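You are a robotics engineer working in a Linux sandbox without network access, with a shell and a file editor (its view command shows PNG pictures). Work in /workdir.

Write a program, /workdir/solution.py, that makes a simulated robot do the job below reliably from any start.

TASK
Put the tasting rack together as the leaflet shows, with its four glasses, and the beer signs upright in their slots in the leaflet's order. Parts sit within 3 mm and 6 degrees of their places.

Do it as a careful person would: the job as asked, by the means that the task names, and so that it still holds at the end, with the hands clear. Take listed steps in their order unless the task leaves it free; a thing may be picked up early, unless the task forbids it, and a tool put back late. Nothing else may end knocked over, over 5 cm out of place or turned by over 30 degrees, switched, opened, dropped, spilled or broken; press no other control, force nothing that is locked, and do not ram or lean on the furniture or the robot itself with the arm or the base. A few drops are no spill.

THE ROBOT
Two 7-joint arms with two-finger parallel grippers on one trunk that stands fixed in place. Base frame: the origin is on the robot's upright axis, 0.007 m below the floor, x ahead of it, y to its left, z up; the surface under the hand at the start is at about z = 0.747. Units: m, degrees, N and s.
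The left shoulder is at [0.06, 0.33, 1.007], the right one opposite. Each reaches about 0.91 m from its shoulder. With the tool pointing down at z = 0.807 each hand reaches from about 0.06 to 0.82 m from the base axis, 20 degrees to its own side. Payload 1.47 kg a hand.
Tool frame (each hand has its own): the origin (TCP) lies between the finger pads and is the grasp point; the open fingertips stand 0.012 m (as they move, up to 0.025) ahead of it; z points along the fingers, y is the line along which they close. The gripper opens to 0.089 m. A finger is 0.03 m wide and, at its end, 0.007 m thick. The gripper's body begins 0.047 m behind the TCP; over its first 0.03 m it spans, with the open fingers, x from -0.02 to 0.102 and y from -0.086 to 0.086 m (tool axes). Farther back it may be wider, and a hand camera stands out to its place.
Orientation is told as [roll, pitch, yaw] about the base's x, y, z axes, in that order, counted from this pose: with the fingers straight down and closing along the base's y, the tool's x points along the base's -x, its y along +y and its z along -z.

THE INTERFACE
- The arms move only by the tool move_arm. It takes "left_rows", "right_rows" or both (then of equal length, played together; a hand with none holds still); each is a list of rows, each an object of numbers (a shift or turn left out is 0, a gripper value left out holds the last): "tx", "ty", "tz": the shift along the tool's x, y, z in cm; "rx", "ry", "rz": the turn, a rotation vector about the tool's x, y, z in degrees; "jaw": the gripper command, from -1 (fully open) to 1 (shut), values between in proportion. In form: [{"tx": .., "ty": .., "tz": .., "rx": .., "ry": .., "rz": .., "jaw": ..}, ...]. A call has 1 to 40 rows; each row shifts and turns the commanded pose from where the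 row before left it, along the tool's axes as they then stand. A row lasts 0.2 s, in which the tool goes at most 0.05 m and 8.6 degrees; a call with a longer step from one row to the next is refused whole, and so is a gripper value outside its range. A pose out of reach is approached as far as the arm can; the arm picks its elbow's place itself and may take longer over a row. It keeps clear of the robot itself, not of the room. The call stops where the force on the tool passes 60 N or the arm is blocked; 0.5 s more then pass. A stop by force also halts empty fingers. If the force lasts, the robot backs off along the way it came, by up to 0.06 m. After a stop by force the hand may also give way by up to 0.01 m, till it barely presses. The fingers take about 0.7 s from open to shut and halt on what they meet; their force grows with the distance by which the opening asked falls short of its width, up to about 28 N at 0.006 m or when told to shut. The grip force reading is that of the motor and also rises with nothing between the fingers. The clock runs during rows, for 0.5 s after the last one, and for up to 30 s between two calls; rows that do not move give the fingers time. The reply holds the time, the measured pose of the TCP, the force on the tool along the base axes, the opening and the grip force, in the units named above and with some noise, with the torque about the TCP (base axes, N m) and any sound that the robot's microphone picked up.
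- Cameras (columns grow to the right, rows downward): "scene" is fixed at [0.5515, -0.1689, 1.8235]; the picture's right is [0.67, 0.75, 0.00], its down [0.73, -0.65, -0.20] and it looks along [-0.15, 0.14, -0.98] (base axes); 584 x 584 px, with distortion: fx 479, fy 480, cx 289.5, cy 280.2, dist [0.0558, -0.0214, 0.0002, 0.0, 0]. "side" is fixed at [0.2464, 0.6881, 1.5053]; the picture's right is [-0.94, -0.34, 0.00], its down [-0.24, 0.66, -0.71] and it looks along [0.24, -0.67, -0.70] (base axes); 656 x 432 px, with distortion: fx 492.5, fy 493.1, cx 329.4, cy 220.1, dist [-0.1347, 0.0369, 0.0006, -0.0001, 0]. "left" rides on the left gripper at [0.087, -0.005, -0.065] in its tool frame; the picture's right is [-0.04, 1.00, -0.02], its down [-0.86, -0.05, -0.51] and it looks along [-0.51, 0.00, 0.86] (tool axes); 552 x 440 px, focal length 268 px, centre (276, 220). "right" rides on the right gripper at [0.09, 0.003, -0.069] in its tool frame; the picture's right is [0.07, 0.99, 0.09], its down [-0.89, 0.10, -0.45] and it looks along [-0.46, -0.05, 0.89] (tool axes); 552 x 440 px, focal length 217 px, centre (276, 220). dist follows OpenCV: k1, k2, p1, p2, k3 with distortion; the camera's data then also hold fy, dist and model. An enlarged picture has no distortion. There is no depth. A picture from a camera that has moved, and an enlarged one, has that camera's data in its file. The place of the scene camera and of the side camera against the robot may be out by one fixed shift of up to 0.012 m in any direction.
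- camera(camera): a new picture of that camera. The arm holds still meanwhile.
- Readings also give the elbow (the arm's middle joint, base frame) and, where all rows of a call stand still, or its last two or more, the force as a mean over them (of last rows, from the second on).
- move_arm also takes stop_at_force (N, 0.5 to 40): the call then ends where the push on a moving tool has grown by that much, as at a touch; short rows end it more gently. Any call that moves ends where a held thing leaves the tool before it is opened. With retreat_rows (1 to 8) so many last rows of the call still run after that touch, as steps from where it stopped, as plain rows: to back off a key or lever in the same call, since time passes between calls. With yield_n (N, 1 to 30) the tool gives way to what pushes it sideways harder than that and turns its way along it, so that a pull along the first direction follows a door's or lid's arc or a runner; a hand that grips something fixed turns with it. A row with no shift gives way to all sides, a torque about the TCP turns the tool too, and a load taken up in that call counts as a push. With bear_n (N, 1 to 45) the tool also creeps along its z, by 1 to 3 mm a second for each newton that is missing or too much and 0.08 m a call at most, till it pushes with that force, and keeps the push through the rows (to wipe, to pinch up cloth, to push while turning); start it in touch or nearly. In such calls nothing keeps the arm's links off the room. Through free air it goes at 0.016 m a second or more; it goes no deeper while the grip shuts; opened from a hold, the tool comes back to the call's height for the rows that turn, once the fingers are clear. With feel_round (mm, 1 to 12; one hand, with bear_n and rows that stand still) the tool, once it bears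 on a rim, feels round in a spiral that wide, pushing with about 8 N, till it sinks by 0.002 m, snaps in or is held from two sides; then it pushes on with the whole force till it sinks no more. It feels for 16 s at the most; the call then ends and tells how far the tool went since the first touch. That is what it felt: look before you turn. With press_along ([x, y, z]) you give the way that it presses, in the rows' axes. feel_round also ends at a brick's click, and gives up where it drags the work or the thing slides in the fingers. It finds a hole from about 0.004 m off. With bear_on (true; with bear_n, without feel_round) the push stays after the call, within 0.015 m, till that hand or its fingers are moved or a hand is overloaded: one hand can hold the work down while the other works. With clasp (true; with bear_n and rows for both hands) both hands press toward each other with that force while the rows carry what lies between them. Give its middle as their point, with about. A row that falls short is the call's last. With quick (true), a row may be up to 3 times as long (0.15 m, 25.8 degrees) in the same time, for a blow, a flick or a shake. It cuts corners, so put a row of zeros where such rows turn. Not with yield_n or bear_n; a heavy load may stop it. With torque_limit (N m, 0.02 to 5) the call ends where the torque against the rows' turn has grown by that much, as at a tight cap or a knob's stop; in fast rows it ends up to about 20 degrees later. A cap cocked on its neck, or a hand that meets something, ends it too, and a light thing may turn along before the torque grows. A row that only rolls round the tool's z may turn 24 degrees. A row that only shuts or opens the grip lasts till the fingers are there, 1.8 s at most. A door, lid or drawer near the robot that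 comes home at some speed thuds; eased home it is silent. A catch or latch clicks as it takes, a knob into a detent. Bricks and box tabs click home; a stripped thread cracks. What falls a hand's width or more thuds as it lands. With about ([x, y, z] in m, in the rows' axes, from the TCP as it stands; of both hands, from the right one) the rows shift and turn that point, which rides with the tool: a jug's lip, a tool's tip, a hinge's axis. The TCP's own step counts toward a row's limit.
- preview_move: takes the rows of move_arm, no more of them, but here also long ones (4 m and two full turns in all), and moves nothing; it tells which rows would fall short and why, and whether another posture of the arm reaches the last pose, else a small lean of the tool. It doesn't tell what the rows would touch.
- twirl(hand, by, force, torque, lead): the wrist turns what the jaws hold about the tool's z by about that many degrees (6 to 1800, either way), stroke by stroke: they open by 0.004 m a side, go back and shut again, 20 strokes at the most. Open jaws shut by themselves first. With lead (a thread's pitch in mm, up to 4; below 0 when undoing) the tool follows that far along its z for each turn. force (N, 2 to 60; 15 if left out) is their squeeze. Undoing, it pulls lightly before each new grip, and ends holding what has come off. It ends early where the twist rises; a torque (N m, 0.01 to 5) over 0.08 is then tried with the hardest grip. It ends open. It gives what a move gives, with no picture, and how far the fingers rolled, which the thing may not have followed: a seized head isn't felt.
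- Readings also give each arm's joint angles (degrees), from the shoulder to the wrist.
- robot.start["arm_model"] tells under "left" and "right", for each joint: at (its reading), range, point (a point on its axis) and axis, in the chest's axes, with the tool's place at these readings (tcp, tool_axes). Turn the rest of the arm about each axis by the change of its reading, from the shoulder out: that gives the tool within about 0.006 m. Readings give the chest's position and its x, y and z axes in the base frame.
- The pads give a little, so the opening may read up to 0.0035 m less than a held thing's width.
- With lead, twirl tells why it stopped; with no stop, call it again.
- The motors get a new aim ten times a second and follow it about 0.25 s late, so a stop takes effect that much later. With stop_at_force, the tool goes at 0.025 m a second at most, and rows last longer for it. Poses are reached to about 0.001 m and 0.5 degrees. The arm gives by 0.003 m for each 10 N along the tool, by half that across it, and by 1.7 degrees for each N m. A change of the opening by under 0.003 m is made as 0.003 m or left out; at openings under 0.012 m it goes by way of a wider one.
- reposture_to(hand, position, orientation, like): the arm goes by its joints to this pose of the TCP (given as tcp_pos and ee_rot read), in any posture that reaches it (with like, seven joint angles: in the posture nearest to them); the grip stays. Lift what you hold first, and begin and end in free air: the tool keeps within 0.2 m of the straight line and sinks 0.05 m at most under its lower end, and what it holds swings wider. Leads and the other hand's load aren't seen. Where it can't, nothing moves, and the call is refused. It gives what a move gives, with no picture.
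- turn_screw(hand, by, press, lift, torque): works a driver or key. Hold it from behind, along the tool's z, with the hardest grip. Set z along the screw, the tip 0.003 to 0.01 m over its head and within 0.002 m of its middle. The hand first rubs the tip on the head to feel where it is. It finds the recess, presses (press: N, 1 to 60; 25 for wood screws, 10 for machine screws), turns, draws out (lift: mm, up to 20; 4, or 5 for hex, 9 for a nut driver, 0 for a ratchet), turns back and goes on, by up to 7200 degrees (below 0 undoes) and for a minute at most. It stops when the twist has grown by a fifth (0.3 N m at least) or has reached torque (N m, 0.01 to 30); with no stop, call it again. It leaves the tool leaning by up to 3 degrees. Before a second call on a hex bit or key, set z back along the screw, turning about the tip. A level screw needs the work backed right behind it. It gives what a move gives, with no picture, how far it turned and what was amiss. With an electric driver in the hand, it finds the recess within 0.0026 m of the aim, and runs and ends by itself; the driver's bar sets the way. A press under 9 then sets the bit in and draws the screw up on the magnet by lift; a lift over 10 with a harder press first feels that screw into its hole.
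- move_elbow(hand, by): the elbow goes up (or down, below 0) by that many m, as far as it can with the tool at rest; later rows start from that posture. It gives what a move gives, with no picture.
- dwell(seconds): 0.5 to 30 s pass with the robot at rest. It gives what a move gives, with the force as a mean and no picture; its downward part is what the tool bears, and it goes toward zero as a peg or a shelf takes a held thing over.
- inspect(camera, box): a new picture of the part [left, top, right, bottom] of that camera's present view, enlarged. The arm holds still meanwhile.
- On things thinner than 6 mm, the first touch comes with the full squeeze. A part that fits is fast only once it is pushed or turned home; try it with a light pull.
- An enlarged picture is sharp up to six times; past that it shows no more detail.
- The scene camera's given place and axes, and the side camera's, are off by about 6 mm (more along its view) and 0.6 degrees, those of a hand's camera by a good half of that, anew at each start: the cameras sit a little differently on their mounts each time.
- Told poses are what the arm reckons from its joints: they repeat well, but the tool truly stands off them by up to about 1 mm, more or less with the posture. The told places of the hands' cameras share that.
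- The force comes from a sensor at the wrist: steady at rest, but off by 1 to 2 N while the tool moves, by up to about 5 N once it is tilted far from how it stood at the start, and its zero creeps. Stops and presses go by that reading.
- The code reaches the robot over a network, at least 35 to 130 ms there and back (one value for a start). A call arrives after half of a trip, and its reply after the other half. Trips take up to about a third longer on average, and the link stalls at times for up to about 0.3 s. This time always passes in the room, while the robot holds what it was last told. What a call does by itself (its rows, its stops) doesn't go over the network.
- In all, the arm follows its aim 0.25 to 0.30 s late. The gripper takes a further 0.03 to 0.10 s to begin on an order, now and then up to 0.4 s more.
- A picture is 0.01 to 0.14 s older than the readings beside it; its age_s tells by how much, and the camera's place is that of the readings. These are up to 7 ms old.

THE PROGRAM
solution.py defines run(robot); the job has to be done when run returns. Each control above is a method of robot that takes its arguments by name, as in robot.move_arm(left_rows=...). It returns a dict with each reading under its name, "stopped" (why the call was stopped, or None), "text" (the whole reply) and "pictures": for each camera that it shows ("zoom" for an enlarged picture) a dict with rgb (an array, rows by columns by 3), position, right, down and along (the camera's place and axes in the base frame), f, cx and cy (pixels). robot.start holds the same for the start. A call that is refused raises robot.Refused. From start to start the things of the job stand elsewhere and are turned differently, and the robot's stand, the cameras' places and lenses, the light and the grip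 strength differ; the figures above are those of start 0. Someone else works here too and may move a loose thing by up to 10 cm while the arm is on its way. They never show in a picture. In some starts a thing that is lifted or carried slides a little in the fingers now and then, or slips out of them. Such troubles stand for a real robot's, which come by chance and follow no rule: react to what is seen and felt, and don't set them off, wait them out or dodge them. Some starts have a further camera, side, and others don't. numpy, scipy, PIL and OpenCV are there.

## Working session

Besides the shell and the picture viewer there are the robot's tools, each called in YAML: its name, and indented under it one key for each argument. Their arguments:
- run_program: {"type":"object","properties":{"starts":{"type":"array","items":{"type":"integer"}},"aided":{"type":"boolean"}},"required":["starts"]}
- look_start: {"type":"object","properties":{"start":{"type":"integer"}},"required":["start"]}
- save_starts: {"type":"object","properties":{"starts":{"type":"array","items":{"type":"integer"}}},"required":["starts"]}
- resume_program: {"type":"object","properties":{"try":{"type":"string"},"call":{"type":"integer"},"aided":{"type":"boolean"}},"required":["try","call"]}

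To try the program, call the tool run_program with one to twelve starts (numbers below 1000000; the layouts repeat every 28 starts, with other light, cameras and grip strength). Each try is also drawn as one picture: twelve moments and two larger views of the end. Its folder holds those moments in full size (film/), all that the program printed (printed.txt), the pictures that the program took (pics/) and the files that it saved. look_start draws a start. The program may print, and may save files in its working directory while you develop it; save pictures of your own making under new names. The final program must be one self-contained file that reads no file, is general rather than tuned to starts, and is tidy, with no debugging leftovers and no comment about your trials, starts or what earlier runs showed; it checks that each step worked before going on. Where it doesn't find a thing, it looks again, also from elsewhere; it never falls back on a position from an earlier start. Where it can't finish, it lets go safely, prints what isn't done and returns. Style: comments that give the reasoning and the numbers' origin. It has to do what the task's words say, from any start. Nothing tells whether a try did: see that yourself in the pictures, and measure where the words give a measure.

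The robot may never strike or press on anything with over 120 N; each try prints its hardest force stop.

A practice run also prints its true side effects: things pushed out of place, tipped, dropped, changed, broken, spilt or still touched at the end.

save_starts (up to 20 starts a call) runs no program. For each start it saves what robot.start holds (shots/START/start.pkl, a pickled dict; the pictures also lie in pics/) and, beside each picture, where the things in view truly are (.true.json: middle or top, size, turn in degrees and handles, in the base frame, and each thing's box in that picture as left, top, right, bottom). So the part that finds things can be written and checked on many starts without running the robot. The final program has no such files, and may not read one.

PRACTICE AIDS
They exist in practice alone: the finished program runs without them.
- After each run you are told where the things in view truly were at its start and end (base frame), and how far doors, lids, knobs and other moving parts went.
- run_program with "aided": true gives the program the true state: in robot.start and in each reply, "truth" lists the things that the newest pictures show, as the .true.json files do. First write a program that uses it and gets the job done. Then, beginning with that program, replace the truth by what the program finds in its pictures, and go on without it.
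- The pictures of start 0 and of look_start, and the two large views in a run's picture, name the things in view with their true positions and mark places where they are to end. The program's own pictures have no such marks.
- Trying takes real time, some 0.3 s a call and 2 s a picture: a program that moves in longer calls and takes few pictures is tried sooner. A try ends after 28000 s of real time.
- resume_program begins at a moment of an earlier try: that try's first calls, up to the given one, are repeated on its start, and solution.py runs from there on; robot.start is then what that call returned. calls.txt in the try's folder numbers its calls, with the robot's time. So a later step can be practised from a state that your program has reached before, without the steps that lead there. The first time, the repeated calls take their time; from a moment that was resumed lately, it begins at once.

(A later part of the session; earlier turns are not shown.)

```bash
cd /workdir && cat src/d_body.py src/e_find.py
```

```text
# ---------------------------------------------------------------------------
# The robot's own shape and reach
# ---------------------------------------------------------------------------

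OPEN = 0.0888
FINGERS_DOWN = frame(rotation=np.diag([-1.0, 1.0, -1.0]))


def fingertip(width):
    """How far the tips stand ahead of the TCP: they swing on 55 mm links, from 12 to 25 mm."""
    return np.sqrt(0.055 ** 2 - (width / 2 - 0.009) ** 2) - 0.0299


def span(T, x, y, z):
    """The box (frame, half size) over these three ranges of a frame."""
    limits = np.array([x, y, z], float)
    return T @ frame(limits.mean(1)), np.abs(limits[:, 1] - limits[:, 0]) / 2


def finger_boxes(tool, width):
    """A finger in steps from its rounded tip: from and to (mm behind the tip), half its width, its thickness."""
    steps = np.array([(0, 3, 12, 7), (3, 16, 16, 7), (16, 38, 16, 12.5), (38, 49, 16, 24), (49, 100, 16, 42)]) * MM
    tip = fingertip(width)
    return [span(tool, (-half, half), (side * width / 2, side * (width / 2 + thick)), (tip - far, tip - near))
            for side in (-1, 1) for near, far, half, thick in steps]


def palm_boxes(tool):
    """The gripper's body, which narrows toward the fingers."""
    return [span(tool, (-0.027, 0.027), (-0.05, 0.05), (-0.075, -0.044)),
            span(tool, (-0.04, 0.04), (-0.055, 0.055), (-0.16, -0.075))]


def hand_boxes(tool, width):
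    """The gripper with the camera, its bracket and the wrist."""
    return finger_boxes(tool, width) + palm_boxes(tool) + [
        span(tool, (0.07, 0.115), (-0.024, 0.024), (-0.105, -0.05)),
        span(tool, (0.04, 0.09), (-0.012, 0.012), (-0.16, -0.09)),
        span(tool, (-0.045, 0.045), (-0.045, 0.045), (-0.3, -0.16))]


def skin(boxes):
    """Points on the faces of the boxes, closer together on small ones."""
    points = []
    for T, half in boxes:
        gap = max(half.max() / 3, 0.004)
        axes = [np.linspace(-1, 1, int(np.ceil(2 * h / gap)) + 1) for h in half]
        grid = np.stack(np.meshgrid(*axes), -1).reshape(-1, 3)
        points.append(apply(T, grid[np.abs(grid).max(1) == 1] * half))
    return np.concatenate(points)


def box_distance(points, box):
    """Distance from a box, below 0 inside it."""
    beyond = np.abs(apply(inverse(box[0]), points)) - box[1]
    return norm(np.maximum(beyond, 0)) + np.minimum(beyond.max(-1), 0)


class Posture:
    """How an arm stands for a tool pose, with its elbow up unless the elbow is given.

    Link lengths are those of robot.start["arm_model"]. The arm's bulk is a chain of balls.
    """

    UPPER, FORE, WRIST_ASIDE, WRIST_BEHIND = 0.2977, 0.3512, 0.076, 0.247
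    STRETCHED = 0.647
    HAND = (((0, 0, -0.11), 0.06), ((0, 0.04, -0.025), 0.05), ((0, -0.04, -0.025), 0.05), ((0.09, 0, -0.08), 0.04))

    def __init__(self, shoulder, tool, elbow=None):
        axis = tool[:3, 2]
        top = tool[:3, 3] - self.WRIST_BEHIND * axis
        back = shoulder - top
        for _ in range(3):                              # the wrist's offset follows the forearm
            aside = unit(back - dot(back, axis) * axis)
            wrist = top + self.WRIST_ASIDE * aside
            self.reach = norm(wrist - shoulder)
            way = unit(wrist - shoulder)
            ahead = (self.UPPER ** 2 - self.FORE ** 2 + self.reach ** 2) / (2 * self.reach)
            ahead = np.clip(ahead, -self.UPPER, self.UPPER)
            raised = shoulder + ahead * way + np.sqrt(self.UPPER ** 2 - ahead ** 2) * unit(Z - way[2] * way)
            self.elbow = raised if elbow is None else elbow
            # The forearm's axis passes 13 degrees below the line from the wrist to the elbow.
            line = unit(self.elbow - wrist)
            back = line + np.tan(13 * DEG) * unit(dot(way, line) * line - way)
        self.bend = np.arccos(np.clip(-dot(unit(back), axis), -1, 1))
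        # The last joint is at one stop or the other (0, 360 degrees) with the camera on the forearm's side.
        self.spin = np.arctan2(dot(aside, tool[:3, 1]), dot(aside, tool[:3, 0])) % (2 * np.pi)
        self.from_stop = abs(wrap(self.spin))
        self.folded_over = dot(aside, way) > 0.3
        out = unit(np.cross(self.elbow - shoulder, way)) * np.sign(shoulder[1])
        fore = wrist - self.elbow
        self.links = [(shoulder - 0.04 * out, 0.09), ((shoulder + self.elbow) / 2, 0.07), (self.elbow, 0.07),
                      (self.elbow - 0.06 * out, 0.06), (self.elbow + 0.06 * out, 0.06),
                      (self.elbow + 0.3 * fore + 0.06 * out, 0.06), (self.elbow + 0.35 * fore, 0.07),
                      (self.elbow + 0.68 * fore + 0.07 * out, 0.06), (wrist + 0.07 * out, 0.06),
                      (wrist, 0.06), (top, 0.055), (top + 0.07 * axis, 0.045)]
        hand = [(apply(tool, centre), radius) for centre, radius in self.HAND]
        self.centres, self.radii = (np.array(column) for column in zip(*self.links, *hand))

    def boxes(self):
        return [(frame(centre), np.full(3, radius)) for centre, radius in self.links]

    def gap(self, other):
        """The least distance between two arms."""
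        return (norm(self.centres[:, None] - other.centres) - self.radii[:, None] - other.radii).min()

    def possible(self):
        """Short of full stretch and full fold, a straight wrist and the last joint's stop."""
        return (0.22 < self.reach < self.STRETCHED - 0.009 and self.bend > 15 * DEG and self.from_stop > 25 * DEG
                and not self.folded_over)


# ---------------------------------------------------------------------------
# Finding things whose place is not known yet
# ---------------------------------------------------------------------------

TABLE_ABOUT = 0.742                                    # as told, to within about 1 cm
CELL = 0.004
# The table is mapped over all that the arms can reach, and a little more.
GROUND = np.stack(np.meshgrid(np.arange(0.05, 1.2, CELL), np.arange(-0.9, 0.95, CELL), indexing="ij"), -1)


def at_height(places, z):
    return np.concatenate([places, np.full((*places.shape[:-1], 1), z)], -1)


def from_above(view, z):
    """A picture laid onto the level z: log colours relative to the table's, and where it is valid."""
    points = at_height(GROUND, z)
    pixels = view.project(points)
    seen = view.shows(pixels)
    coarse = hidden(points[::2, ::2].reshape(-1, 3), view.T[:3, 3], view.screens)
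    coarse = cv2.dilate(coarse.reshape(points[::2, ::2].shape[:2]).astype(np.uint8), np.ones((3, 3)))
    seen &= cv2.resize(coarse, seen.shape[::-1], interpolation=cv2.INTER_NEAREST) == 0
    return np.log(view.colours(pixels) + 5) - table_colour(view), seen


def table_colour(view):
    """The table's log colour: most of the space in front of the robot is bare table."""
    places = np.stack(np.meshgrid(np.linspace(0.28, 0.72, 30), np.linspace(-0.45, 0.55, 60)), -1).reshape(-1, 2)
    points = at_height(places, TABLE_ABOUT)
    pixels = view.project(points)
    pixels = pixels[view.shows(pixels) & ~hidden(points, view.T[:3, 3], view.screens)]
    if len(pixels) < 20:
        return np.median(np.log(view.smooth + 5), (0, 1))
    colours = np.log(view.colours(pixels) + 5)
    warmth = colours[:, 0] - colours[:, 2]
    return np.median(colours[warmth <= np.percentile(warmth, 15) + 0.3], 0)   # without wood and paper


def wood_map(views, z, table):
    """1 where the pictures show wood at the level z, -1 where they don't, 0 where none sees it."""
    total, count = 0.0, 0
    for view in views:
        colour, seen = from_above(view, z)
        # Wood is redder than the table, or much brighter where a lamp glares on it.
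        red = colour[..., 0] - colour[..., 1]
        glare = colour.mean(-1)
        total += np.clip(np.maximum((red - 0.25) / 0.08, (glare - 0.6) / 0.2), -1, 1) * seen
        count += seen
    on_table = box_distance(at_height(GROUND, z), table) < -0.01     # the floor is reddish too
    return np.where(on_table, total / np.maximum(count, 1), -1).astype(np.float32)


def stamp(body):
    """A flat thing from above: above 0 on it, below 0 round it and in its holes."""
    reach = np.arange(-72, 73) * CELL / body.size.mm
    grid = np.stack(np.meshgrid(reach, reach, indexing="ij"), -1)
    inside = np.any([(np.abs(grid - centre[:2]) < half[:2]).all(-1) for centre, half in body.shape.solids], 0)
    around = cv2.dilate(inside.astype(np.uint8), np.ones((9, 9))) > 0
    for centre, radius, *_ in body.shape.rings:
        inside &= norm(grid - centre[:2]) > radius
    around &= ~inside
    return (inside / inside.sum() - around / around.sum()).astype(np.float32) / 2


def distinct(guesses, count, apart, turned=np.inf):
    """The best few of the (score, frame) guesses that are not the same guess."""
    kept = []
    for score, T in sorted(guesses, key=lambda guess: -guess[0]):
        steps = [six_of(inverse(other) @ T) for _, other in kept]
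        if all(norm(step[:3]) > apart or norm(step[3:]) > turned for step in steps):
            kept.append((score, T))
            if len(kept) == count:
                break
    return kept


def peaks(score, count):
    """The indices of a map's highest local maxima."""
    found = map(tuple, np.argwhere((score == cv2.dilate(score, np.ones((9, 9)))) & (score > 0)))
    return sorted(found, key=lambda peak: -score[peak])[:count]


def stamp_guesses(wood, body, z, period):
    """The level frames at which a flat thing's stamp fits the wood best."""
    pattern, guesses = stamp(body), []
    for degrees in range(0, period, 3):
        turned = cv2.warpAffine(pattern, cv2.getRotationMatrix2D((72, 72), degrees, 1), pattern.shape)
        score = cv2.filter2D(wood, -1, turned, borderType=cv2.BORDER_CONSTANT)
        best = np.unravel_index(score.argmax(), score.shape)
        guesses.append((score[best], flat([*GROUND[best], z], degrees * DEG)))
    return distinct(guesses, 5, 0.04, 15 * DEG)


def shaded(views, boxes, margin=0.004):
    """The pictures, with what these boxes cover counted as unseen."""
    copies = [copy.copy(view) for view in views]
    for view in copies:
        view.screens = view.screens + [(T, half + margin) for T, half in boxes]
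    return copies


def evolve(rate, low, high, scatter):
    """The figures, about within these limits, that rate best: the best of a random crowd breed ever closer copies."""
    rng = np.random.default_rng(0)
    crowd = rng.uniform(low, high, (15000, len(low)))
    for generation in range(12):
        best = crowd[np.argsort(-rate(crowd))[:50]]
        crowd = np.r_[best, np.repeat(best, 20, 0) + rng.normal(size=(1000, len(low))) * scatter * 0.8 ** generation]
    return np.median(best, 0)


def leaflet_guess(views, table_z):
    """The frame and the size at which the sheet covers bright paper and ends with it."""
    half, high = SHEET[0] / 2, SHEET[1]
    across, up = np.linspace(-half + 12, half - 12, 12), np.linspace(14, high - 50, 6)
    paper = [(x, y) for x in across for y in (14, 160, 243)] + [(x, y) for x in across[[0, -1]] for y in up]
    other = [(x, y) for x in across for y in (-14, high + 14)] + [(x, y) for x in (-half - 14, half + 14) for y in up]
    other += [(x, 67) for x in (-70, -45, -20, 5, 75, 105, 135, 165)] + [(-170, 201)]   # the dark drawings
    spots = np.array(paper + other, float)
    expected = np.r_[np.full(len(paper), 0.5 / len(paper)), np.full(len(other), -0.5 / len(other))]
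    # Paper is far brighter than the table even in blue, unlike wood and the walls.
    maps = [np.clip(((np.log(view.smooth + 5) - table_colour(view))[..., 2] - 0.3) / 0.15, -1, 1) for view in views]

    def rate(crowd):
        x, y, yaw, mm = crowd.T[..., None]
        right, back = spots[:, 0] * mm, spots[:, 1] * mm * np.cos(SHEET_LEAN)
        points = np.stack([x + right * np.cos(yaw) - back * np.sin(yaw), y + right * np.sin(yaw) + back * np.cos(yaw),
                           table_z + 0.005 + back * np.tan(SHEET_LEAN)], -1)
        score = 0.0
        for view, bright in zip(views, maps):
            pixels = np.rint(view.project(points)).astype(int)
            shown = view.shows(pixels)
            column, row = (pixels * shown[..., None]).transpose(2, 0, 1)
            score += (bright[row, column] * (shown & view.clear()[row, column])) @ expected
        return score

    # It faces the robot (yaw -90 degrees), give or take 50.
    x, y, yaw, mm = evolve(rate, (0.4, -0.6, -140 * DEG, 0.8 * MM), (1.0, 0.6, -40 * DEG, 1.15 * MM),
                           (0.03, 0.03, 6 * DEG, 0.06 * MM))
    return flat([x, y, table_z + 0.005], yaw) @ turn(X * SHEET_LEAN), mm


def table_box(views, z):
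    """A tall box over the table's top. The room's walls may begin right at its edges."""
    votes = 0
    for view in views:
        colour, seen = from_above(view, z)
        plain = (np.abs(colour[..., 0] - colour[..., 2]) < 0.2) & (colour.mean(-1) > -0.6)
        votes += seen * np.where(plain, 2, -1)          # a shadow in one picture does not end the table
    # The rectangle is taken that holds the most table and the least else; what no picture shows counts a little against.
    worth, results = np.sign(votes).ravel() - 0.03, []
    for yaw in np.arange(-25, 25, 0.5) * DEG:
        cells = np.rint(GROUND.reshape(-1, 2) @ turn(Z * yaw)[:2, :2] / CELL).astype(int).T
        limits = np.array([(0.35, 0.65), (-0.3, 0.3)]) / CELL
        for axis in (0, 1, 0, 1):
            within = (cells[1 - axis] > limits[1 - axis, 0]) & (cells[1 - axis] < limits[1 - axis, 1])
            total = np.cumsum(np.bincount(cells[axis] - cells[axis].min(), worth * within))
            last = (total - np.minimum.accumulate(total)).argmax()
            first = total[:last + 1].argmin()
            limits[axis] = np.array([first, last]) + cells[axis].min() + 0.5
        results.append((total[last] - total[first], span(flat(Z * z, yaw), *limits * CELL, (-2, 2))))
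    return best_of(results)[1]


def scan(view, body, shifts):
    """How well the picture's edges match the body after each of these small shifts.

    Returns the summed match and the share of the outline that is in sight.
    """
    bare = copy.copy(view)
    bare.screens, bare.extent, bare.centre = [], view.extent + 400, view.centre + 200
    points, _, normals, *_ = outline(bare, body, piece=7)
    if len(points) < 8:
        return np.zeros(len(shifts)), np.zeros(len(shifts))
    some = slice(None, None, len(points) // 64 + 1)
    heading = np.rint(np.arctan2(normals[some, 1], normals[some, 0]) / np.pi * 12).astype(int) % 12
    pixels = np.rint(view.project(apply(body.T, points[some]) + shifts[:, None])).astype(int)
    shown = view.shows(pixels)
    column, row = (pixels * shown[..., None]).transpose(2, 0, 1)
    shown &= view.clear()[row, column]
    return (view.edge_field()[heading, row, column] * shown).mean(1), shown.mean(1)


def scan_guesses(views, body, middle, radius, free, count):
    """The best frames for a round body that stands on the level of `middle`, within `radius` of it.

    The outline changes with the place, so the ground is scanned in tiles of 6 cm. The pictures
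    may disagree by a step of 2.5 mm. `free` tells at which places the body could be.
    """
    step, side = 0.0025, 24
    tiles = int(np.ceil(2 * radius / (step * side)))
    line = (np.arange(tiles * side) - (tiles * side - 1) / 2) * step
    places = at_height(np.stack(np.meshgrid(line, line, indexing="ij"), -1), 0.0) + middle
    allowed = free(places)
    match, sight = np.zeros((2, len(views), *allowed.shape), np.float32)
    for i, j in itertools.product(range(0, tiles * side, side), repeat=2):
        tile = np.s_[i:i + side, j:j + side]
        if allowed[tile].any():
            body.T = frame(places[tile].mean((0, 1)))
            shifts = places[tile].reshape(-1, 3) - body.T[:3, 3]
            for k, view in enumerate(views):
                match[k][tile], sight[k][tile] = np.reshape(scan(view, body, shifts), (2, side, side))
    match = sum(cv2.dilate(layer, np.ones((3, 3))) + 0.2 * layer for layer in match) / 1.2
    score = match / (sight.sum(0) + 0.7) * allowed
    return distinct([(score[peak], frame(places[peak])) for peak in peaks(score, 3 * count)], count, 0.03)


def strange_edges(view, bodies):
    """A picture's sharp edges, without those that the robot and the known things account for."""
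    known, eye = (~view.clear()).astype(np.uint8), view.T[:3, 3]
    solids = solids_of(bodies)

    def drawable(points):
        pixels = np.rint(view.project(points)).astype(np.int32)
        return pixels[(np.abs(pixels) < 5000).all((1, 2))]

    for body in bodies:
        if body.shape.lines:
            taps = apply(body.T, body.shape.pieces(8, apply(inverse(body.T), eye) / body.size.mm)[0] * body.size.mm)
            cv2.polylines(known, drawable(taps[~hidden(taps[:, 2], eye, solids)]), False, 1, 6)
        for T, half in body.placed(body.shape.patterned, body.T):
            pixels = drawable(skin([(T, half + 0.003)])[:, None])
            if len(pixels):
                cv2.fillConvexPoly(known, cv2.convexHull(pixels), 1)
    return view.sharp_field().astype(np.float32) ** 2 * (known == 0)


def busy_map(views, fields, z, radius):
    """How much the pictures agree that something lies at the level z. Edges must cross: glare runs one way only."""
    total, count, points = 0.0, 0.5, at_height(GROUND, z)
    for view, field in zip(views, fields):
        pixels = view.project(points)
        seen = cv2.remap(view.clear().astype(np.uint8), pixels.astype(np.float32), None, cv2.INTER_NEAREST)
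        per_cell = (view.focal[0] * CELL / norm(points - view.T[:3, 3])).astype(np.float32)
        layers = np.array([cv2.GaussianBlur(cv2.remap(cv2.blur(layer, (5, 5)), pixels.astype(np.float32), None,
                                                      cv2.INTER_LINEAR) * per_cell, (0, 0), 0.7 * radius / CELL)
                           for layer in field])
        total += sum((layers * np.roll(layers, k, 0)).sum(0) for k in (4, 5, 6)) ** 0.25 * seen
        count += seen
    return (total / count).astype(np.float32)


def widened(field, pixels):
    """An edge field in which each edge reaches so many pixels further. Lettering runs every way, and counts less."""
    size = 2 * int(pixels / 2 + 0.5) + 1
    wide = np.array([cv2.blur(cv2.dilate(layer, np.ones((size + 2, size + 2))), (size, size)) for layer in field])
    return wide * (1 - 0.6 * np.roll(wide, 6, 0))


def tumbled_guesses(views, fields, part, spot):
    """Frames in which a part's outline fits the edges, as it rests on the level of `spot`, near that.

    Crowds of guesses are bred on ever sharper edges: one for each face that the part can rest on,
    one that begins turned as it was last, and one that leans anyhow. Each gives its best.
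    """
    rng, count = np.random.default_rng(0), 3000
    middle, radius = part.middle * part.size.mm, part.extent().max() / 2
    taps, normals = Shape.pieces(part.shape, round(np.sqrt(5 * radius / MM)), None)[:2]
    ends = taps[:, [0, -1]] * part.size.mm - middle

    def rate(turns, feet, wide_fields):
        matrices = turns.as_matrix()
        points = (ends.reshape(-1, 3) @ matrices.transpose(0, 2, 1)).reshape(len(feet), *ends.shape)
        centres = feet - Z * points[..., 2].min((1, 2))[:, None]
        score = 0.0
        for view, field in zip(views, wide_fields):
            sight = ((view.T[:3, 3] - centres)[:, None] @ matrices)[:, 0]
            first, last = np.moveaxis(view.project(points + centres[:, None, None]), 2, 0)
            # Only the silhouette counts: the edges between a face that is seen and one that is not.
            weight = norm(last - first) * ((sight @ normals[:, 0].T > 0) != (sight @ normals[:, 1].T > 0))
            heading = np.rint(np.arctan2(*((last - first) * (1, -1)).transpose(2, 0, 1)) / np.pi * 12).astype(int) % 12
            pixels = np.rint((first + last) / 2).astype(int)
            shown = view.shows(pixels)
            column, row = (pixels * shown[..., None]).transpose(2, 0, 1)
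            score += dot(field[heading, row, column] * shown, weight) / (weight.sum(1) + 1e-6)
        return score / len(views), centres

    # A crowd is its turns, about which of its own axes these may change, and its places.
    feet = spot + rng.normal(size=(count, 3)) * (1, 1, 0) * 0.45 * radius
    headings = Rotation.from_rotvec(rng.uniform(0, 2 * np.pi, (count, 1)) * Z)
    crowds = [(headings * Rotation.from_rotvec(rest * DEG), turn(rest * DEG)[2, :3], feet) for rest in part.RESTS]
    last = Rotation.from_rotvec(rng.normal(size=(count, 3)) * 8 * DEG) * Rotation.from_matrix(part.T[:3, :3])
    crowds += [(last, 1, feet), (Rotation.random(count, 0), 1, feet)]
    for blur in np.geomspace(0.003 + radius / 30, 0.001, 8):
        wide_fields = [widened(field, blur * view.focal[0] / norm(view.T[:3, 3] - spot))
                       for view, field in zip(views, fields)]
        guesses = []
        for k, (turns, free, feet) in enumerate(crowds):
            score, centres = rate(turns, feet, wide_fields)
            parents = np.tile(np.argsort(-score)[:50], 16)
            best = parents[0]
            guesses.append((score[best], frame(centres[best], turns[best].as_matrix()) @ frame(-middle)))
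            steps = rng.normal(size=(len(parents), 6)) * part.loose(blur / MM) * np.linspace(0, 1, len(parents))[:, None]
            crowds[k] = (turns[parents] * Rotation.from_rotvec(steps[:, 3:] * free), free,
                         feet[parents] + steps[:, :3] * (1, 1, 0.3))
    return guesses


def drawn_signs(view, leaflet):
    """The four signs' colours in the leaflet's drawing, from the handle on; None if it is not made out."""
    corners = np.array(DRAWING, float)
    sides = np.roll(corners, -1, 0) - corners
    rim, inward = corners + sides * np.array([0.2, 0.5, 0.8])[:, None, None], unit(sides[:, ::-1] * (-1, 1))

    def colours(warps, spots):
        """The sheet's place is known roughly, so the drawing may seem shifted, stretched and sheared."""
        spots = spots.reshape(-1, 2)
        moved = spots + warps[:, None, :2] + (spots - corners.mean(0)) @ warps[:, 2:].reshape(-1, 2, 2)
        return view.colours(view.project(apply(leaflet.T, at_height(moved, 0.0) * leaflet.size.mm)))

    def rate(warps):
        """The drawn wood has far less blue than the paper. Across 4 mm, a shadow changes that little."""
        paper, wood = (np.log(colours(warps, rim + mm * inward)[..., 2] + 3) for mm in (-2, 2))
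        return np.clip((paper - wood) / 0.5, -1, 1).mean(1)

    limits = np.array([30, 40, 0.08, 0.08, 0.08, 0.08])
    warp = evolve(rate, -limits, limits, (2, 2, 0.03, 0.03, 0.03, 0.03))[None]
    if rate(warp)[0] < 0.8:
        return None
    patch = np.array(list(itertools.product(range(-4, 5), range(-3, 4))))
    return np.array([np.median(colours(warp, middle + patch)[0], 0) for middle in DRAWN_SIGNS])


def top_colour(view, sign, bodies):
    """The colour of a sign's uppermost face, which the lamps light evenly; None if it is out of sight."""
    up = sign.T[2, :3]
    spots = np.array([(x, 0, z) for x in np.linspace(-0.8, 0.8, 9) for z in np.linspace(-0.8, 0.8, 5)])
    spots[:, np.abs(up).argmax()] = np.sign(up[np.abs(up).argmax()])
    box, half = sign.solids()[0]
    points = apply(box, spots * half)
    pixels = view.project(points)
    shown = view.shows(pixels) & ~hidden(points, view.T[:3, 3], view.screens + solids_of(bodies))
    return np.median(view.colours(pixels[shown]), 0) if shown.mean() > 0.5 else None


def lettering_height(view, sign, bodies):
    """How far above a sign's middle its lettering lies, weighed by how well the picture shows that.

    The lettering is centred on the part that shows in a slot.
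    """
    box, half = sign.solids()[0]
    heights, eye = np.linspace(-0.85, 0.85, 60), apply(inverse(box), view.T[:3, 3])
    spots = apply(box, np.array([[(x, np.sign(eye[1]), z) for x in np.linspace(-0.8, 0.8, 60)] for z in heights]) * half)
    face = view.colours(view.project(spots)).sum(-1)
    # Along a row of letters the brightness changes quickly, under a shadow slowly.
    busy = (face - cv2.blur(face, (15, 1))).std(1)
    lettered = heights[busy >= busy.min() + 0.45 * np.ptp(busy)]
    free = in_sight(view, spots.reshape(-1, 3), solids_of(bodies))
    return np.clip((lettered.min() + lettered.max()) / 2, -0.2, 0.2) * free ** 4 * abs(eye[1]) / norm(eye) ** 3


def tints(colours):
    """Red against green, green against blue and lightness, each relative to the set's."""
    red, green, blue = np.log(colours + 12).T
    features = np.c_[red - green, 0.7 * (green - blue), 0.25 * (red + green)]
    features -= features.mean(0)
    return features / np.linalg.norm(features)
```

```bash
cd /workdir && cat src/f_arm.py src/g_rig.py src/h_move.py
```

```text
# ---------------------------------------------------------------------------
# The arms
# ---------------------------------------------------------------------------

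ROW_SHIFT, ROW_TURN = 0.045, 8.0 * DEG                 # a little under a row's limits
ROW_KEYS = ("tx", "ty", "tz", "rx", "ry", "rz")


class Mishap(Exception):
    """A step did not work out; the job looks again and tries anew."""


class Impasse(Mishap):
    """No safe motion was found, so the same plan need not be tried again."""


def tool_pose(position, yaw, swing=(0, 0, 0)):
    """Fingers down, turned about the vertical, then tilted by a rotation vector."""
    return frame(position) @ turn(swing) @ turn(Z * yaw) @ FINGERS_DOWN


def straight(start, goal, step):
    """Poses from after `start` up to `goal`, at most `step` apart."""
    change = six_of(inverse(start) @ goal)
    count = int(max(norm(change[:3]) / step, norm(change[3:]) / ROW_TURN)) + 1
    return [start @ nudge(change * k / count) for k in range(1, count + 1)]


class Arm:
    def __init__(self, robot, side):
        start = robot.start
        self.robot, self.side, self.model = robot, side, start["arm_model"][side]
        self.chest = frame(start["chest position"], np.transpose(start["chest axes"]))
        self.shoulder = apply(self.chest, self.model["point"][0])
        self.outward = np.sign(self.shoulder[1])
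        self.read(start)
        # Rows count from the commanded pose, which no reply tells, so it is kept here.
        self.command = self.tool
        self.other = None
        self.load, self.in_hand = None, None            # the held body and its frame in the tool's

    def read(self, reply):
        def value(name):
            return np.array(reply[f"{self.side}_{name}"])

        rotation = Rotation.from_euler("xyz", value("ee_rot"), degrees=True).as_matrix()
        self.tool = frame(value("tcp_pos"), rotation) @ FINGERS_DOWN
        self.width, self.force, self.joints = float(value("width")), value("ft_force"), value("joint angles")
        self.posture = Posture(self.shoulder, self.tool, value("elbow"))

    def boxes(self):
        return hand_boxes(self.tool, self.width) + self.posture.boxes()

    def bearing(self, position):
        return np.arctan2(*(position - self.shoulder)[1::-1])

    def coordinates(self, tool):
        """Position, turn against the arm's bearing (counted from the last joint's stop) and tilt."""
        spin = Posture(self.shoulder, tool).spin
        if abs(wrap(spin)) < 20 * DEG:                  # only the joint's reading tells which stop is near
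            spin = np.pi + self.outward * self.joints[6] * DEG
        pivot = np.cross(-Z, tool[:3, 2])
        swing = unit(pivot) * np.arctan2(norm(pivot), -tool[2, 2])
        against = yaw_of(turn(-swing) @ tool @ FINGERS_DOWN) - self.bearing(tool[:3, 3])
        return np.r_[tool[:3, 3], spin + wrap(against - spin), swing]

    def sweep(self, start, goal, bow=0.0):
        """Poses on the way to `goal`, bowed forward by `bow`. They turn so as not to pass the last joint's stop."""
        first, last = self.coordinates(start), self.coordinates(goal)

        def pose(share):
            c = first + share * (last - first)
            c[0] += 4 * share * (1 - share) * bow
            return tool_pose(c[:3], c[3] + self.bearing(c[:3]), c[4:])

        shares = np.linspace(0, 1, 9)
        steps = np.array([six_of(inverse(pose(a)) @ pose(b)) for a, b in zip(shares, shares[1:])])
        rows = np.r_[0, np.cumsum(np.maximum(norm(steps[:, :3]) / ROW_SHIFT, norm(steps[:, 3:]) / ROW_TURN) + 1e-9)]
        # Two shorter rows at each end ease the motion in and out.
        count = int(rows[-1] / 0.95) + 3
        pace = np.minimum(np.minimum(np.arange(1, count + 1), np.arange(count, 0, -1)), 3)
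        return [pose(share) for share in np.interp(np.cumsum(pace) / pace.sum(), rows / rows[-1], shares)]

    def follow(self, poses, width=None, **options):
        """Move through the poses, one a row. Returns why the arm stopped short, or None."""
        for first in range(0, len(poses), 40):
            rows = []
            for pose in poses[first:first + 40]:
                step = six_of(inverse(self.command) @ pose) * np.repeat([100, 1 / DEG], 3)
                rows.append(dict(zip(ROW_KEYS, step.tolist())))
                if width is not None:
                    rows[-1]["jaw"] = float(np.clip(1 - 2 * width / OPEN, -1, 1))
                self.command = pose
            before = self.tool
            try:
                reply = self.robot.move_arm(**{f"{self.side}_rows": rows}, **options)
            except self.robot.Refused as refusal:
                self.command = self.tool
                return str(refusal)
            self.update(reply)
            miss = six_of(inverse(self.command) @ self.tool)
            if reply["stopped"] or norm(miss[:3]) > 0.008:
                self.command = self.tool                # the robot now aims at where it is
                return reply["stopped"] or "it ended elsewhere"
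            # The kept pose drifts with the way gone, while a reading is always good to about 0.5 mm.
            trust = min(0.3 + norm(self.tool[:3, 3] - before[:3, 3]) / 0.3, 1)
            self.command = self.command @ nudge(miss * np.repeat([trust, 0.3], 3))
        return None

    def update(self, reply):
        for arm in (self, self.other):
            arm.read(reply)
            if arm.load:
                arm.load.T = arm.tool @ arm.in_hand
                if arm.width < 0.0012:                  # the thinnest part, less what the pads give
                    arm.load = None

    def chain(self, joints):
        """The tool's pose at these joint angles, and each joint's axis (a point and a direction)."""
        T, axes = self.chest, []
        for point, axis, angle in zip(self.model["point"], self.model["axis"], (joints - self.model["at"]) * DEG):
            axes.append((apply(T, point), T[:3, :3] @ axis))
            T = T @ frame(point) @ turn(np.multiply(axis, angle)) @ frame(np.negative(point))
        return T @ frame(self.model["tcp"], np.transpose(self.model["tool_axes"])), np.array(axes)

    def solve(self, joints, tool, rounds, fixed=()):
        """Joint angles that come nearer to a tool pose by the least change, with the `fixed` ones left alone."""
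        for _ in range(rounds):
            T, axes = self.chain(joints)
            slopes = np.c_[np.cross(axes[:, 1], T[:3, 3] - axes[:, 0]), axes[:, 1]].T
            slopes[:, fixed] = 0
            miss = np.r_[tool[:3, 3] - T[:3, 3], six_of(tool @ inverse(T))[3:]]
            step = np.linalg.solve(slopes.T @ slopes + 0.05 ** 2 * np.eye(7), slopes.T @ miss) / DEG
            joints = joints + step / max(np.abs(step).max() / 20, 1)
        return joints

    def foresee(self, poses):
        """The postures along a path. Rows change the joints as little as they can, and so let the elbow drift."""
        joints = self.joints
        for pose in poses:
            joints = self.solve(joints, pose, 2)
            yield Posture(self.shoulder, pose, self.chain(joints)[1][3, 0])

    def untwisting(self, tolerated):
        """Joint angles, 30 degrees apart, that bring the elbow up while the tool stays about where it is.

        The elbow is up with the third joint at zero. Far off that, it swings out or the first joint meets its stop.
        """
        if abs(self.joints[2]) < tolerated:
            return []
        goal = np.array([self.bearing(self.tool[:3, 3]) / DEG, 0, 0, 90, 0, 90, self.joints[6]])
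        goal = self.solve(goal, self.tool, 40, [2])
        if abs(goal[4] - self.joints[4]) > 60:          # the wrist would flip over
            return []
        count = int(np.abs(goal - self.joints).max() / 30) + 1
        postures = [self.solve(joints, self.tool, 2, [0]) for joints in np.linspace(self.joints, goal, count + 1)[1:]]
        return [np.r_[joints[:6], np.clip(joints[6], -158, 158)] for joints in postures]   # short of its stops

    def reposture(self, joints):
        tool = self.chain(joints)[0]
        angles = Rotation.from_matrix((tool @ FINGERS_DOWN)[:3, :3]).as_euler("xyz", degrees=True)
        self.update(self.robot.reposture_to(hand=self.side, position=tool[:3, 3].tolist(),
                                            orientation=angles.tolist(), like=joints.tolist()))
        self.command = self.tool


class Rig:
    """Both arms, and the cameras that every start has."""

    CAMERAS = ("left", "right", "scene")

    def __init__(self, robot):
        self.robot = robot
        self.arms = {side: Arm(robot, side) for side in ("left", "right")}
        self.arms["left"].other, self.arms["right"].other = self.arms["right"], self.arms["left"]
        self.mounts = {camera: Error() for camera in self.CAMERAS}
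        self.first = {camera: View(robot.start["pictures"][camera], self.mounts[camera], screens=self.screens(camera))
                      for camera in self.CAMERAS}
        self.brackets = {side: inverse(arm.tool) @ self.first[side].told for side, arm in self.arms.items()}

    def screens(self, camera):
        return [box for side, arm in self.arms.items()
                for box in (finger_boxes(arm.tool, arm.width) + palm_boxes(arm.tool) if side == camera else arm.boxes())]

    def sight(self, camera, tool=None):
        """A camera's geometry without a new picture: as it stands, or with its open hand at `tool`."""
        view = copy.copy(self.first[camera])
        view.wobble = Error()
        view.screens = self.screens(camera) if tool is None else finger_boxes(tool, OPEN) + palm_boxes(tool)
        if camera in self.arms:
            view.told = (self.arms[camera].tool if tool is None else tool) @ self.brackets[camera]
        return view

    def picture(self, camera):
        picture = self.robot.camera(camera=camera)["pictures"][camera]
        return View(picture, self.mounts[camera], screens=self.screens(camera))

    def close_up(self, camera, points, margin=0.02):
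        """A picture enlarged round these points, by the six times at most up to which it is sharp."""
        sight = self.sight(camera)
        pixels = sight.project(points[:, None] + margin * np.r_[np.eye(3), -np.eye(3)]).reshape(-1, 2)
        pixels = np.clip(pixels[pixels[:, 0] > -1e4], 0, sight.extent)
        if not len(pixels):
            return self.picture(camera)
        half = np.clip((np.ptp(pixels, axis=0) / sight.extent).max(), 1 / 6, 1) * sight.extent / 2
        middle = np.clip((pixels.min(0) + pixels.max(0)) / 2, half, sight.extent - half)
        box = np.rint(np.r_[middle - half, middle + half]).astype(int).tolist()
        picture = self.robot.inspect(camera=camera, box=box)["pictures"]["zoom"]
        return View(picture, self.mounts[camera], screens=sight.screens)


def in_sight(view, points, boxes=()):
    """The share of the points that a camera has a free view of."""
    return (view.shows(view.project(points), 8) & ~hidden(points, view.T[:3, 3], [*view.screens, *boxes])).mean()


# ---------------------------------------------------------------------------
# Moving about without touching anything
# ---------------------------------------------------------------------------

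# Where a hand may stand to look at a spot: how far short of it, and how high over the table.
LOW_STANDS = ((0.0, 0.22), (0.1, 0.2), (0.2, 0.19), (0.27, 0.22), (0.35, 0.27), (0.45, 0.33), (0.55, 0.33))
HIGH_STANDS = ((-0.03, 0.3), (0.04, 0.3), (0.11, 0.3), (0.2, 0.3), (0.3, 0.3))


class Mover:
    """Plans free motion among the things that are known so far."""

    ARM_GAP = 0.03

    def __init__(self, robot):
        self.rig = Rig(robot)
        self.arms = list(self.rig.arms.values())
        self.known = []
        self.table, self.table_z = None, TABLE_ABOUT

    def others(self, *bodies):
        return [body for body in self.known if body not in bodies]

    def obstacles(self, *without):
        return [box for body in self.others(*without) for box in body.bulk()]

    def wall_room(self, posture):
        """How far the arm's moving links stay inside the table's far and side edges, where walls may stand."""
        local = apply(inverse(self.table[0]), posture.centres[2:])
        inside = np.minimum(self.table[1][0] - local[:, 0], self.table[1][1] - np.abs(local[:, 1]))
        return (inside - posture.radii[2:]).min()

    def strain(self, arm, tool):
        """How awkward a pose is: near a wall, near a joint's limit, or on the other arm's side."""
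        posture = Posture(arm.shoulder, tool)
        if not posture.possible():
            return np.inf
        room = self.wall_room(posture)
        return (max(0.025 - room, 0) / 0.02 + 30 * (room < 0.003)
                + max(posture.reach - 0.6, 0) / 0.04 + max(0.3 - posture.reach, 0) / 0.08
                + max(50 * DEG - posture.from_stop, 0) / (15 * DEG) + max(35 * DEG - posture.bend, 0) / (20 * DEG)
                + max(-arm.outward * tool[1, 3], 0) / 0.2)

    def raised(self, arm, tool, height):
        """A pose lifted to this height, and drawn toward the shoulder as far as the arm's reach then demands."""
        if height < tool[2, 3] + MM:
            return tool
        tool, inward = shift(z=height - tool[2, 3]) @ tool, unit((arm.shoulder - tool[:3, 3]) * (1, 1, 0))
        for _ in range(3):
            tool = frame(inward * max(Posture(arm.shoulder, tool).reach + 0.004 - Posture.STRETCHED, 0)) @ tool
        return tool

    def route(self, arm, goal):
        """Up, across and down to `goal`, just high enough to clear everything; None if no height does."""
        start = arm.command
        bulk = skin(hand_boxes(np.eye(4), arm.width) + (arm.load.bulk(arm.in_hand) if arm.load else []))
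        boxes = self.obstacles(arm.load)
        # A loose glass may have been moved since it was seen, so its surroundings are avoided where reach allows.
        around = [span(frame(body.T[:3, 3]), (-0.13, 0.13), (-0.13, 0.13), (0, GLASS[2] * body.size.mm))
                  for body in self.others(arm.load) if body.name == "glass" and not body.seat]

        def climb_is_free(low, high):
            """Straight up is how the hand got there. On a slant, it must not come nearer to anything."""
            least = min(clearance(apply(low, bulk), boxes) - MM, 0.008)
            return norm(high[:2, 3] - low[:2, 3]) < MM or all(
                clearance(apply(pose, bulk), boxes) > least for pose in straight(low, high, 0.01))

        # The way bows away from the trunk where the elbow would else fold back into a wall.
        for bow, avoided, rise in itertools.product((0, 0.08, 0.16), (boxes + around, boxes), np.arange(0, 0.3, 0.02)):
            up, over = (self.raised(arm, T, min(start[2, 3], goal[2, 3]) + rise) for T in (start, goal))
            across = arm.sweep(up, over, bow)
            # The margin covers half the distance between two rows.
            if not all(clearance(apply(pose, bulk), avoided) > 0.023 for pose in [up] + across[::-1]):
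                continue
            postures = [Posture(arm.shoulder, pose) for pose in (start, goal, up, *across)]
            rooms = [self.wall_room(posture) for posture in postures]
            if (min(rooms) > min(*rooms[:2], 0.003) - 0.003 and climb_is_free(start, up) and climb_is_free(goal, over)
                    and all(posture.reach < Posture.STRETCHED + 0.005 for posture in postures[2:])):
                return ([] if up is start else arm.sweep(start, up)) + across + (
                    [goal] if over is goal else arm.sweep(over, goal))
        return None

    def passes(self, arm, poses, postures):
        """Whether the arm, at each of these poses, keeps off each of the other arm's postures."""
        own = [Posture(arm.shoulder, pose) for pose in poses]
        return all(a.gap(b) > self.ARM_GAP for a in own for b in postures)

    def go(self, arm, poses, width=None):
        stop = arm.follow(poses, width)
        if stop:
            raise Mishap(f"the {arm.side} arm stopped: {stop}")

    def untwist(self, arm, tolerated=15):
        """Bring an arm's elbow up. The hand strays by about 1 cm for each step of that."""
        postures = arm.untwisting(tolerated)
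        bulk = skin(hand_boxes(arm.tool, arm.width) + (arm.load.bulk() if arm.load else []))
        if postures and clearance(bulk, self.obstacles(arm.load)) > 0.011 * len(postures):
            with contextlib.suppress(arm.robot.Refused):
                for joints in postures:
                    arm.reposture(joints)

    def roam(self, arm, path, width):
        """Follow a free path, with a halt to bring the elbow up wherever it would drift too near a wall."""
        while path:
            drifted = (k for k, (pose, posture) in enumerate(zip(path, arm.foresee(path)))
                       if self.wall_room(posture) < min(self.wall_room(Posture(arm.shoulder, pose)) - 0.006, 0.01))
            count = max(next(drifted, len(path)), 1)
            self.go(arm, path[:count], width)
            path = path[count:]
            if path:
                self.untwist(arm, tolerated=2)

    def travel(self, arm, goal, width=None):
        """Bring a hand to `goal`; the other one makes way first if it has to."""
        if not arm.load:
            self.untwist(arm)
        path = self.route(arm, goal)
        if path is None:
            raise Impasse(f"no free way for the {arm.side} hand")
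        if not self.passes(arm, path[::-2], [arm.other.posture]):
            self.watch(arm.other, goal[None, :3, 3], path, need=0.0)
        self.roam(arm, path, width)

    def watch(self, arm, points, busy, need=8.0, stands=LOW_STANDS, along=0 * Z, inertia=0.2):
        """Put an idle hand where it sees the points and is clear of the other hand's poses `busy`.

        `need` weighs the view against the arm's strain; `inertia` is what any move has to gain.
        A line of sight `along` that direction is preferred.
        """
        self.untwist(arm)
        other, target = arm.other, points.mean(0)
        postures = [other.posture] + [Posture(other.shoulder, pose) for pose in busy[::-2]]
        screens = hand_boxes(busy[-1], other.width) + postures[1].boxes() + solids_of(self.others(other.load))
        options = [arm.command]
        for x, y, spin in itertools.product((0.3, 0.42, 0.55), (0.25, 0.35, 0.47), (90, 180, 270)):
            place = np.array([x, arm.outward * y, self.table_z + 0.28])
            options.append(tool_pose(place, arm.bearing(place) + spin * DEG))
        for degrees, (away, high) in itertools.product(range(0, 360, 15), stands):
            heading = np.array([np.cos(degrees * DEG), np.sin(degrees * DEG)])
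            options.append(tool_pose([*(target[:2] - away * heading), self.table_z + high], degrees * DEG))

        def cost(tool):
            effort = self.strain(arm, tool)
            if effort == np.inf or tool[0, 3] < 0.27 or not self.passes(arm, [tool], postures):
                return np.inf
            sight = self.rig.sight(arm.side, tool)
            turning = abs(Posture(arm.shoulder, tool).spin - arm.posture.spin)
            line = sight.T[:3, 3] - target
            view = 1 - in_sight(sight, points, screens) + norm(line) - 0.5 * abs(unit(line) @ along)
            return (effort + need * view
                    + norm(tool[:3, 3] - arm.command[:3, 3]) + 0.05 * turning + inertia * (tool is not arm.command))

        for tool in cheapest_first(options, cost):
            if tool is arm.command:
                return
            path = self.route(arm, tool)
            # Arms that stand close already may part, so only a further approach rules a way out.
            least = min(self.ARM_GAP, Posture(arm.shoulder, arm.command).gap(other.posture) - 0.01)
            if path and all(Posture(arm.shoulder, pose).gap(other.posture) > least for pose in path):
                self.roam(arm, path, OPEN)
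                return
        raise Impasse(f"no place for the {arm.side} hand to wait")


def clearance(points, boxes):
    """The least distance of the points from the boxes, as far as it is under 5 cm."""
    least, low, high = 0.05, points.min(0), points.max(0)
    for T, half in boxes:
        extent = np.abs(T[:3, :3]) @ half + max(least, 0)
        if ((T[:3, 3] + extent > low) & (T[:3, 3] - extent < high)).all():
            least = min(least, box_distance(points, (T, half)).min())
    return least


def cheapest_first(options, cost):
    """The options whose cost is finite, in its order."""
    costs = [cost(option) for option in options]
    return [options[k] for k in np.argsort(costs) if costs[k] < np.inf]
```

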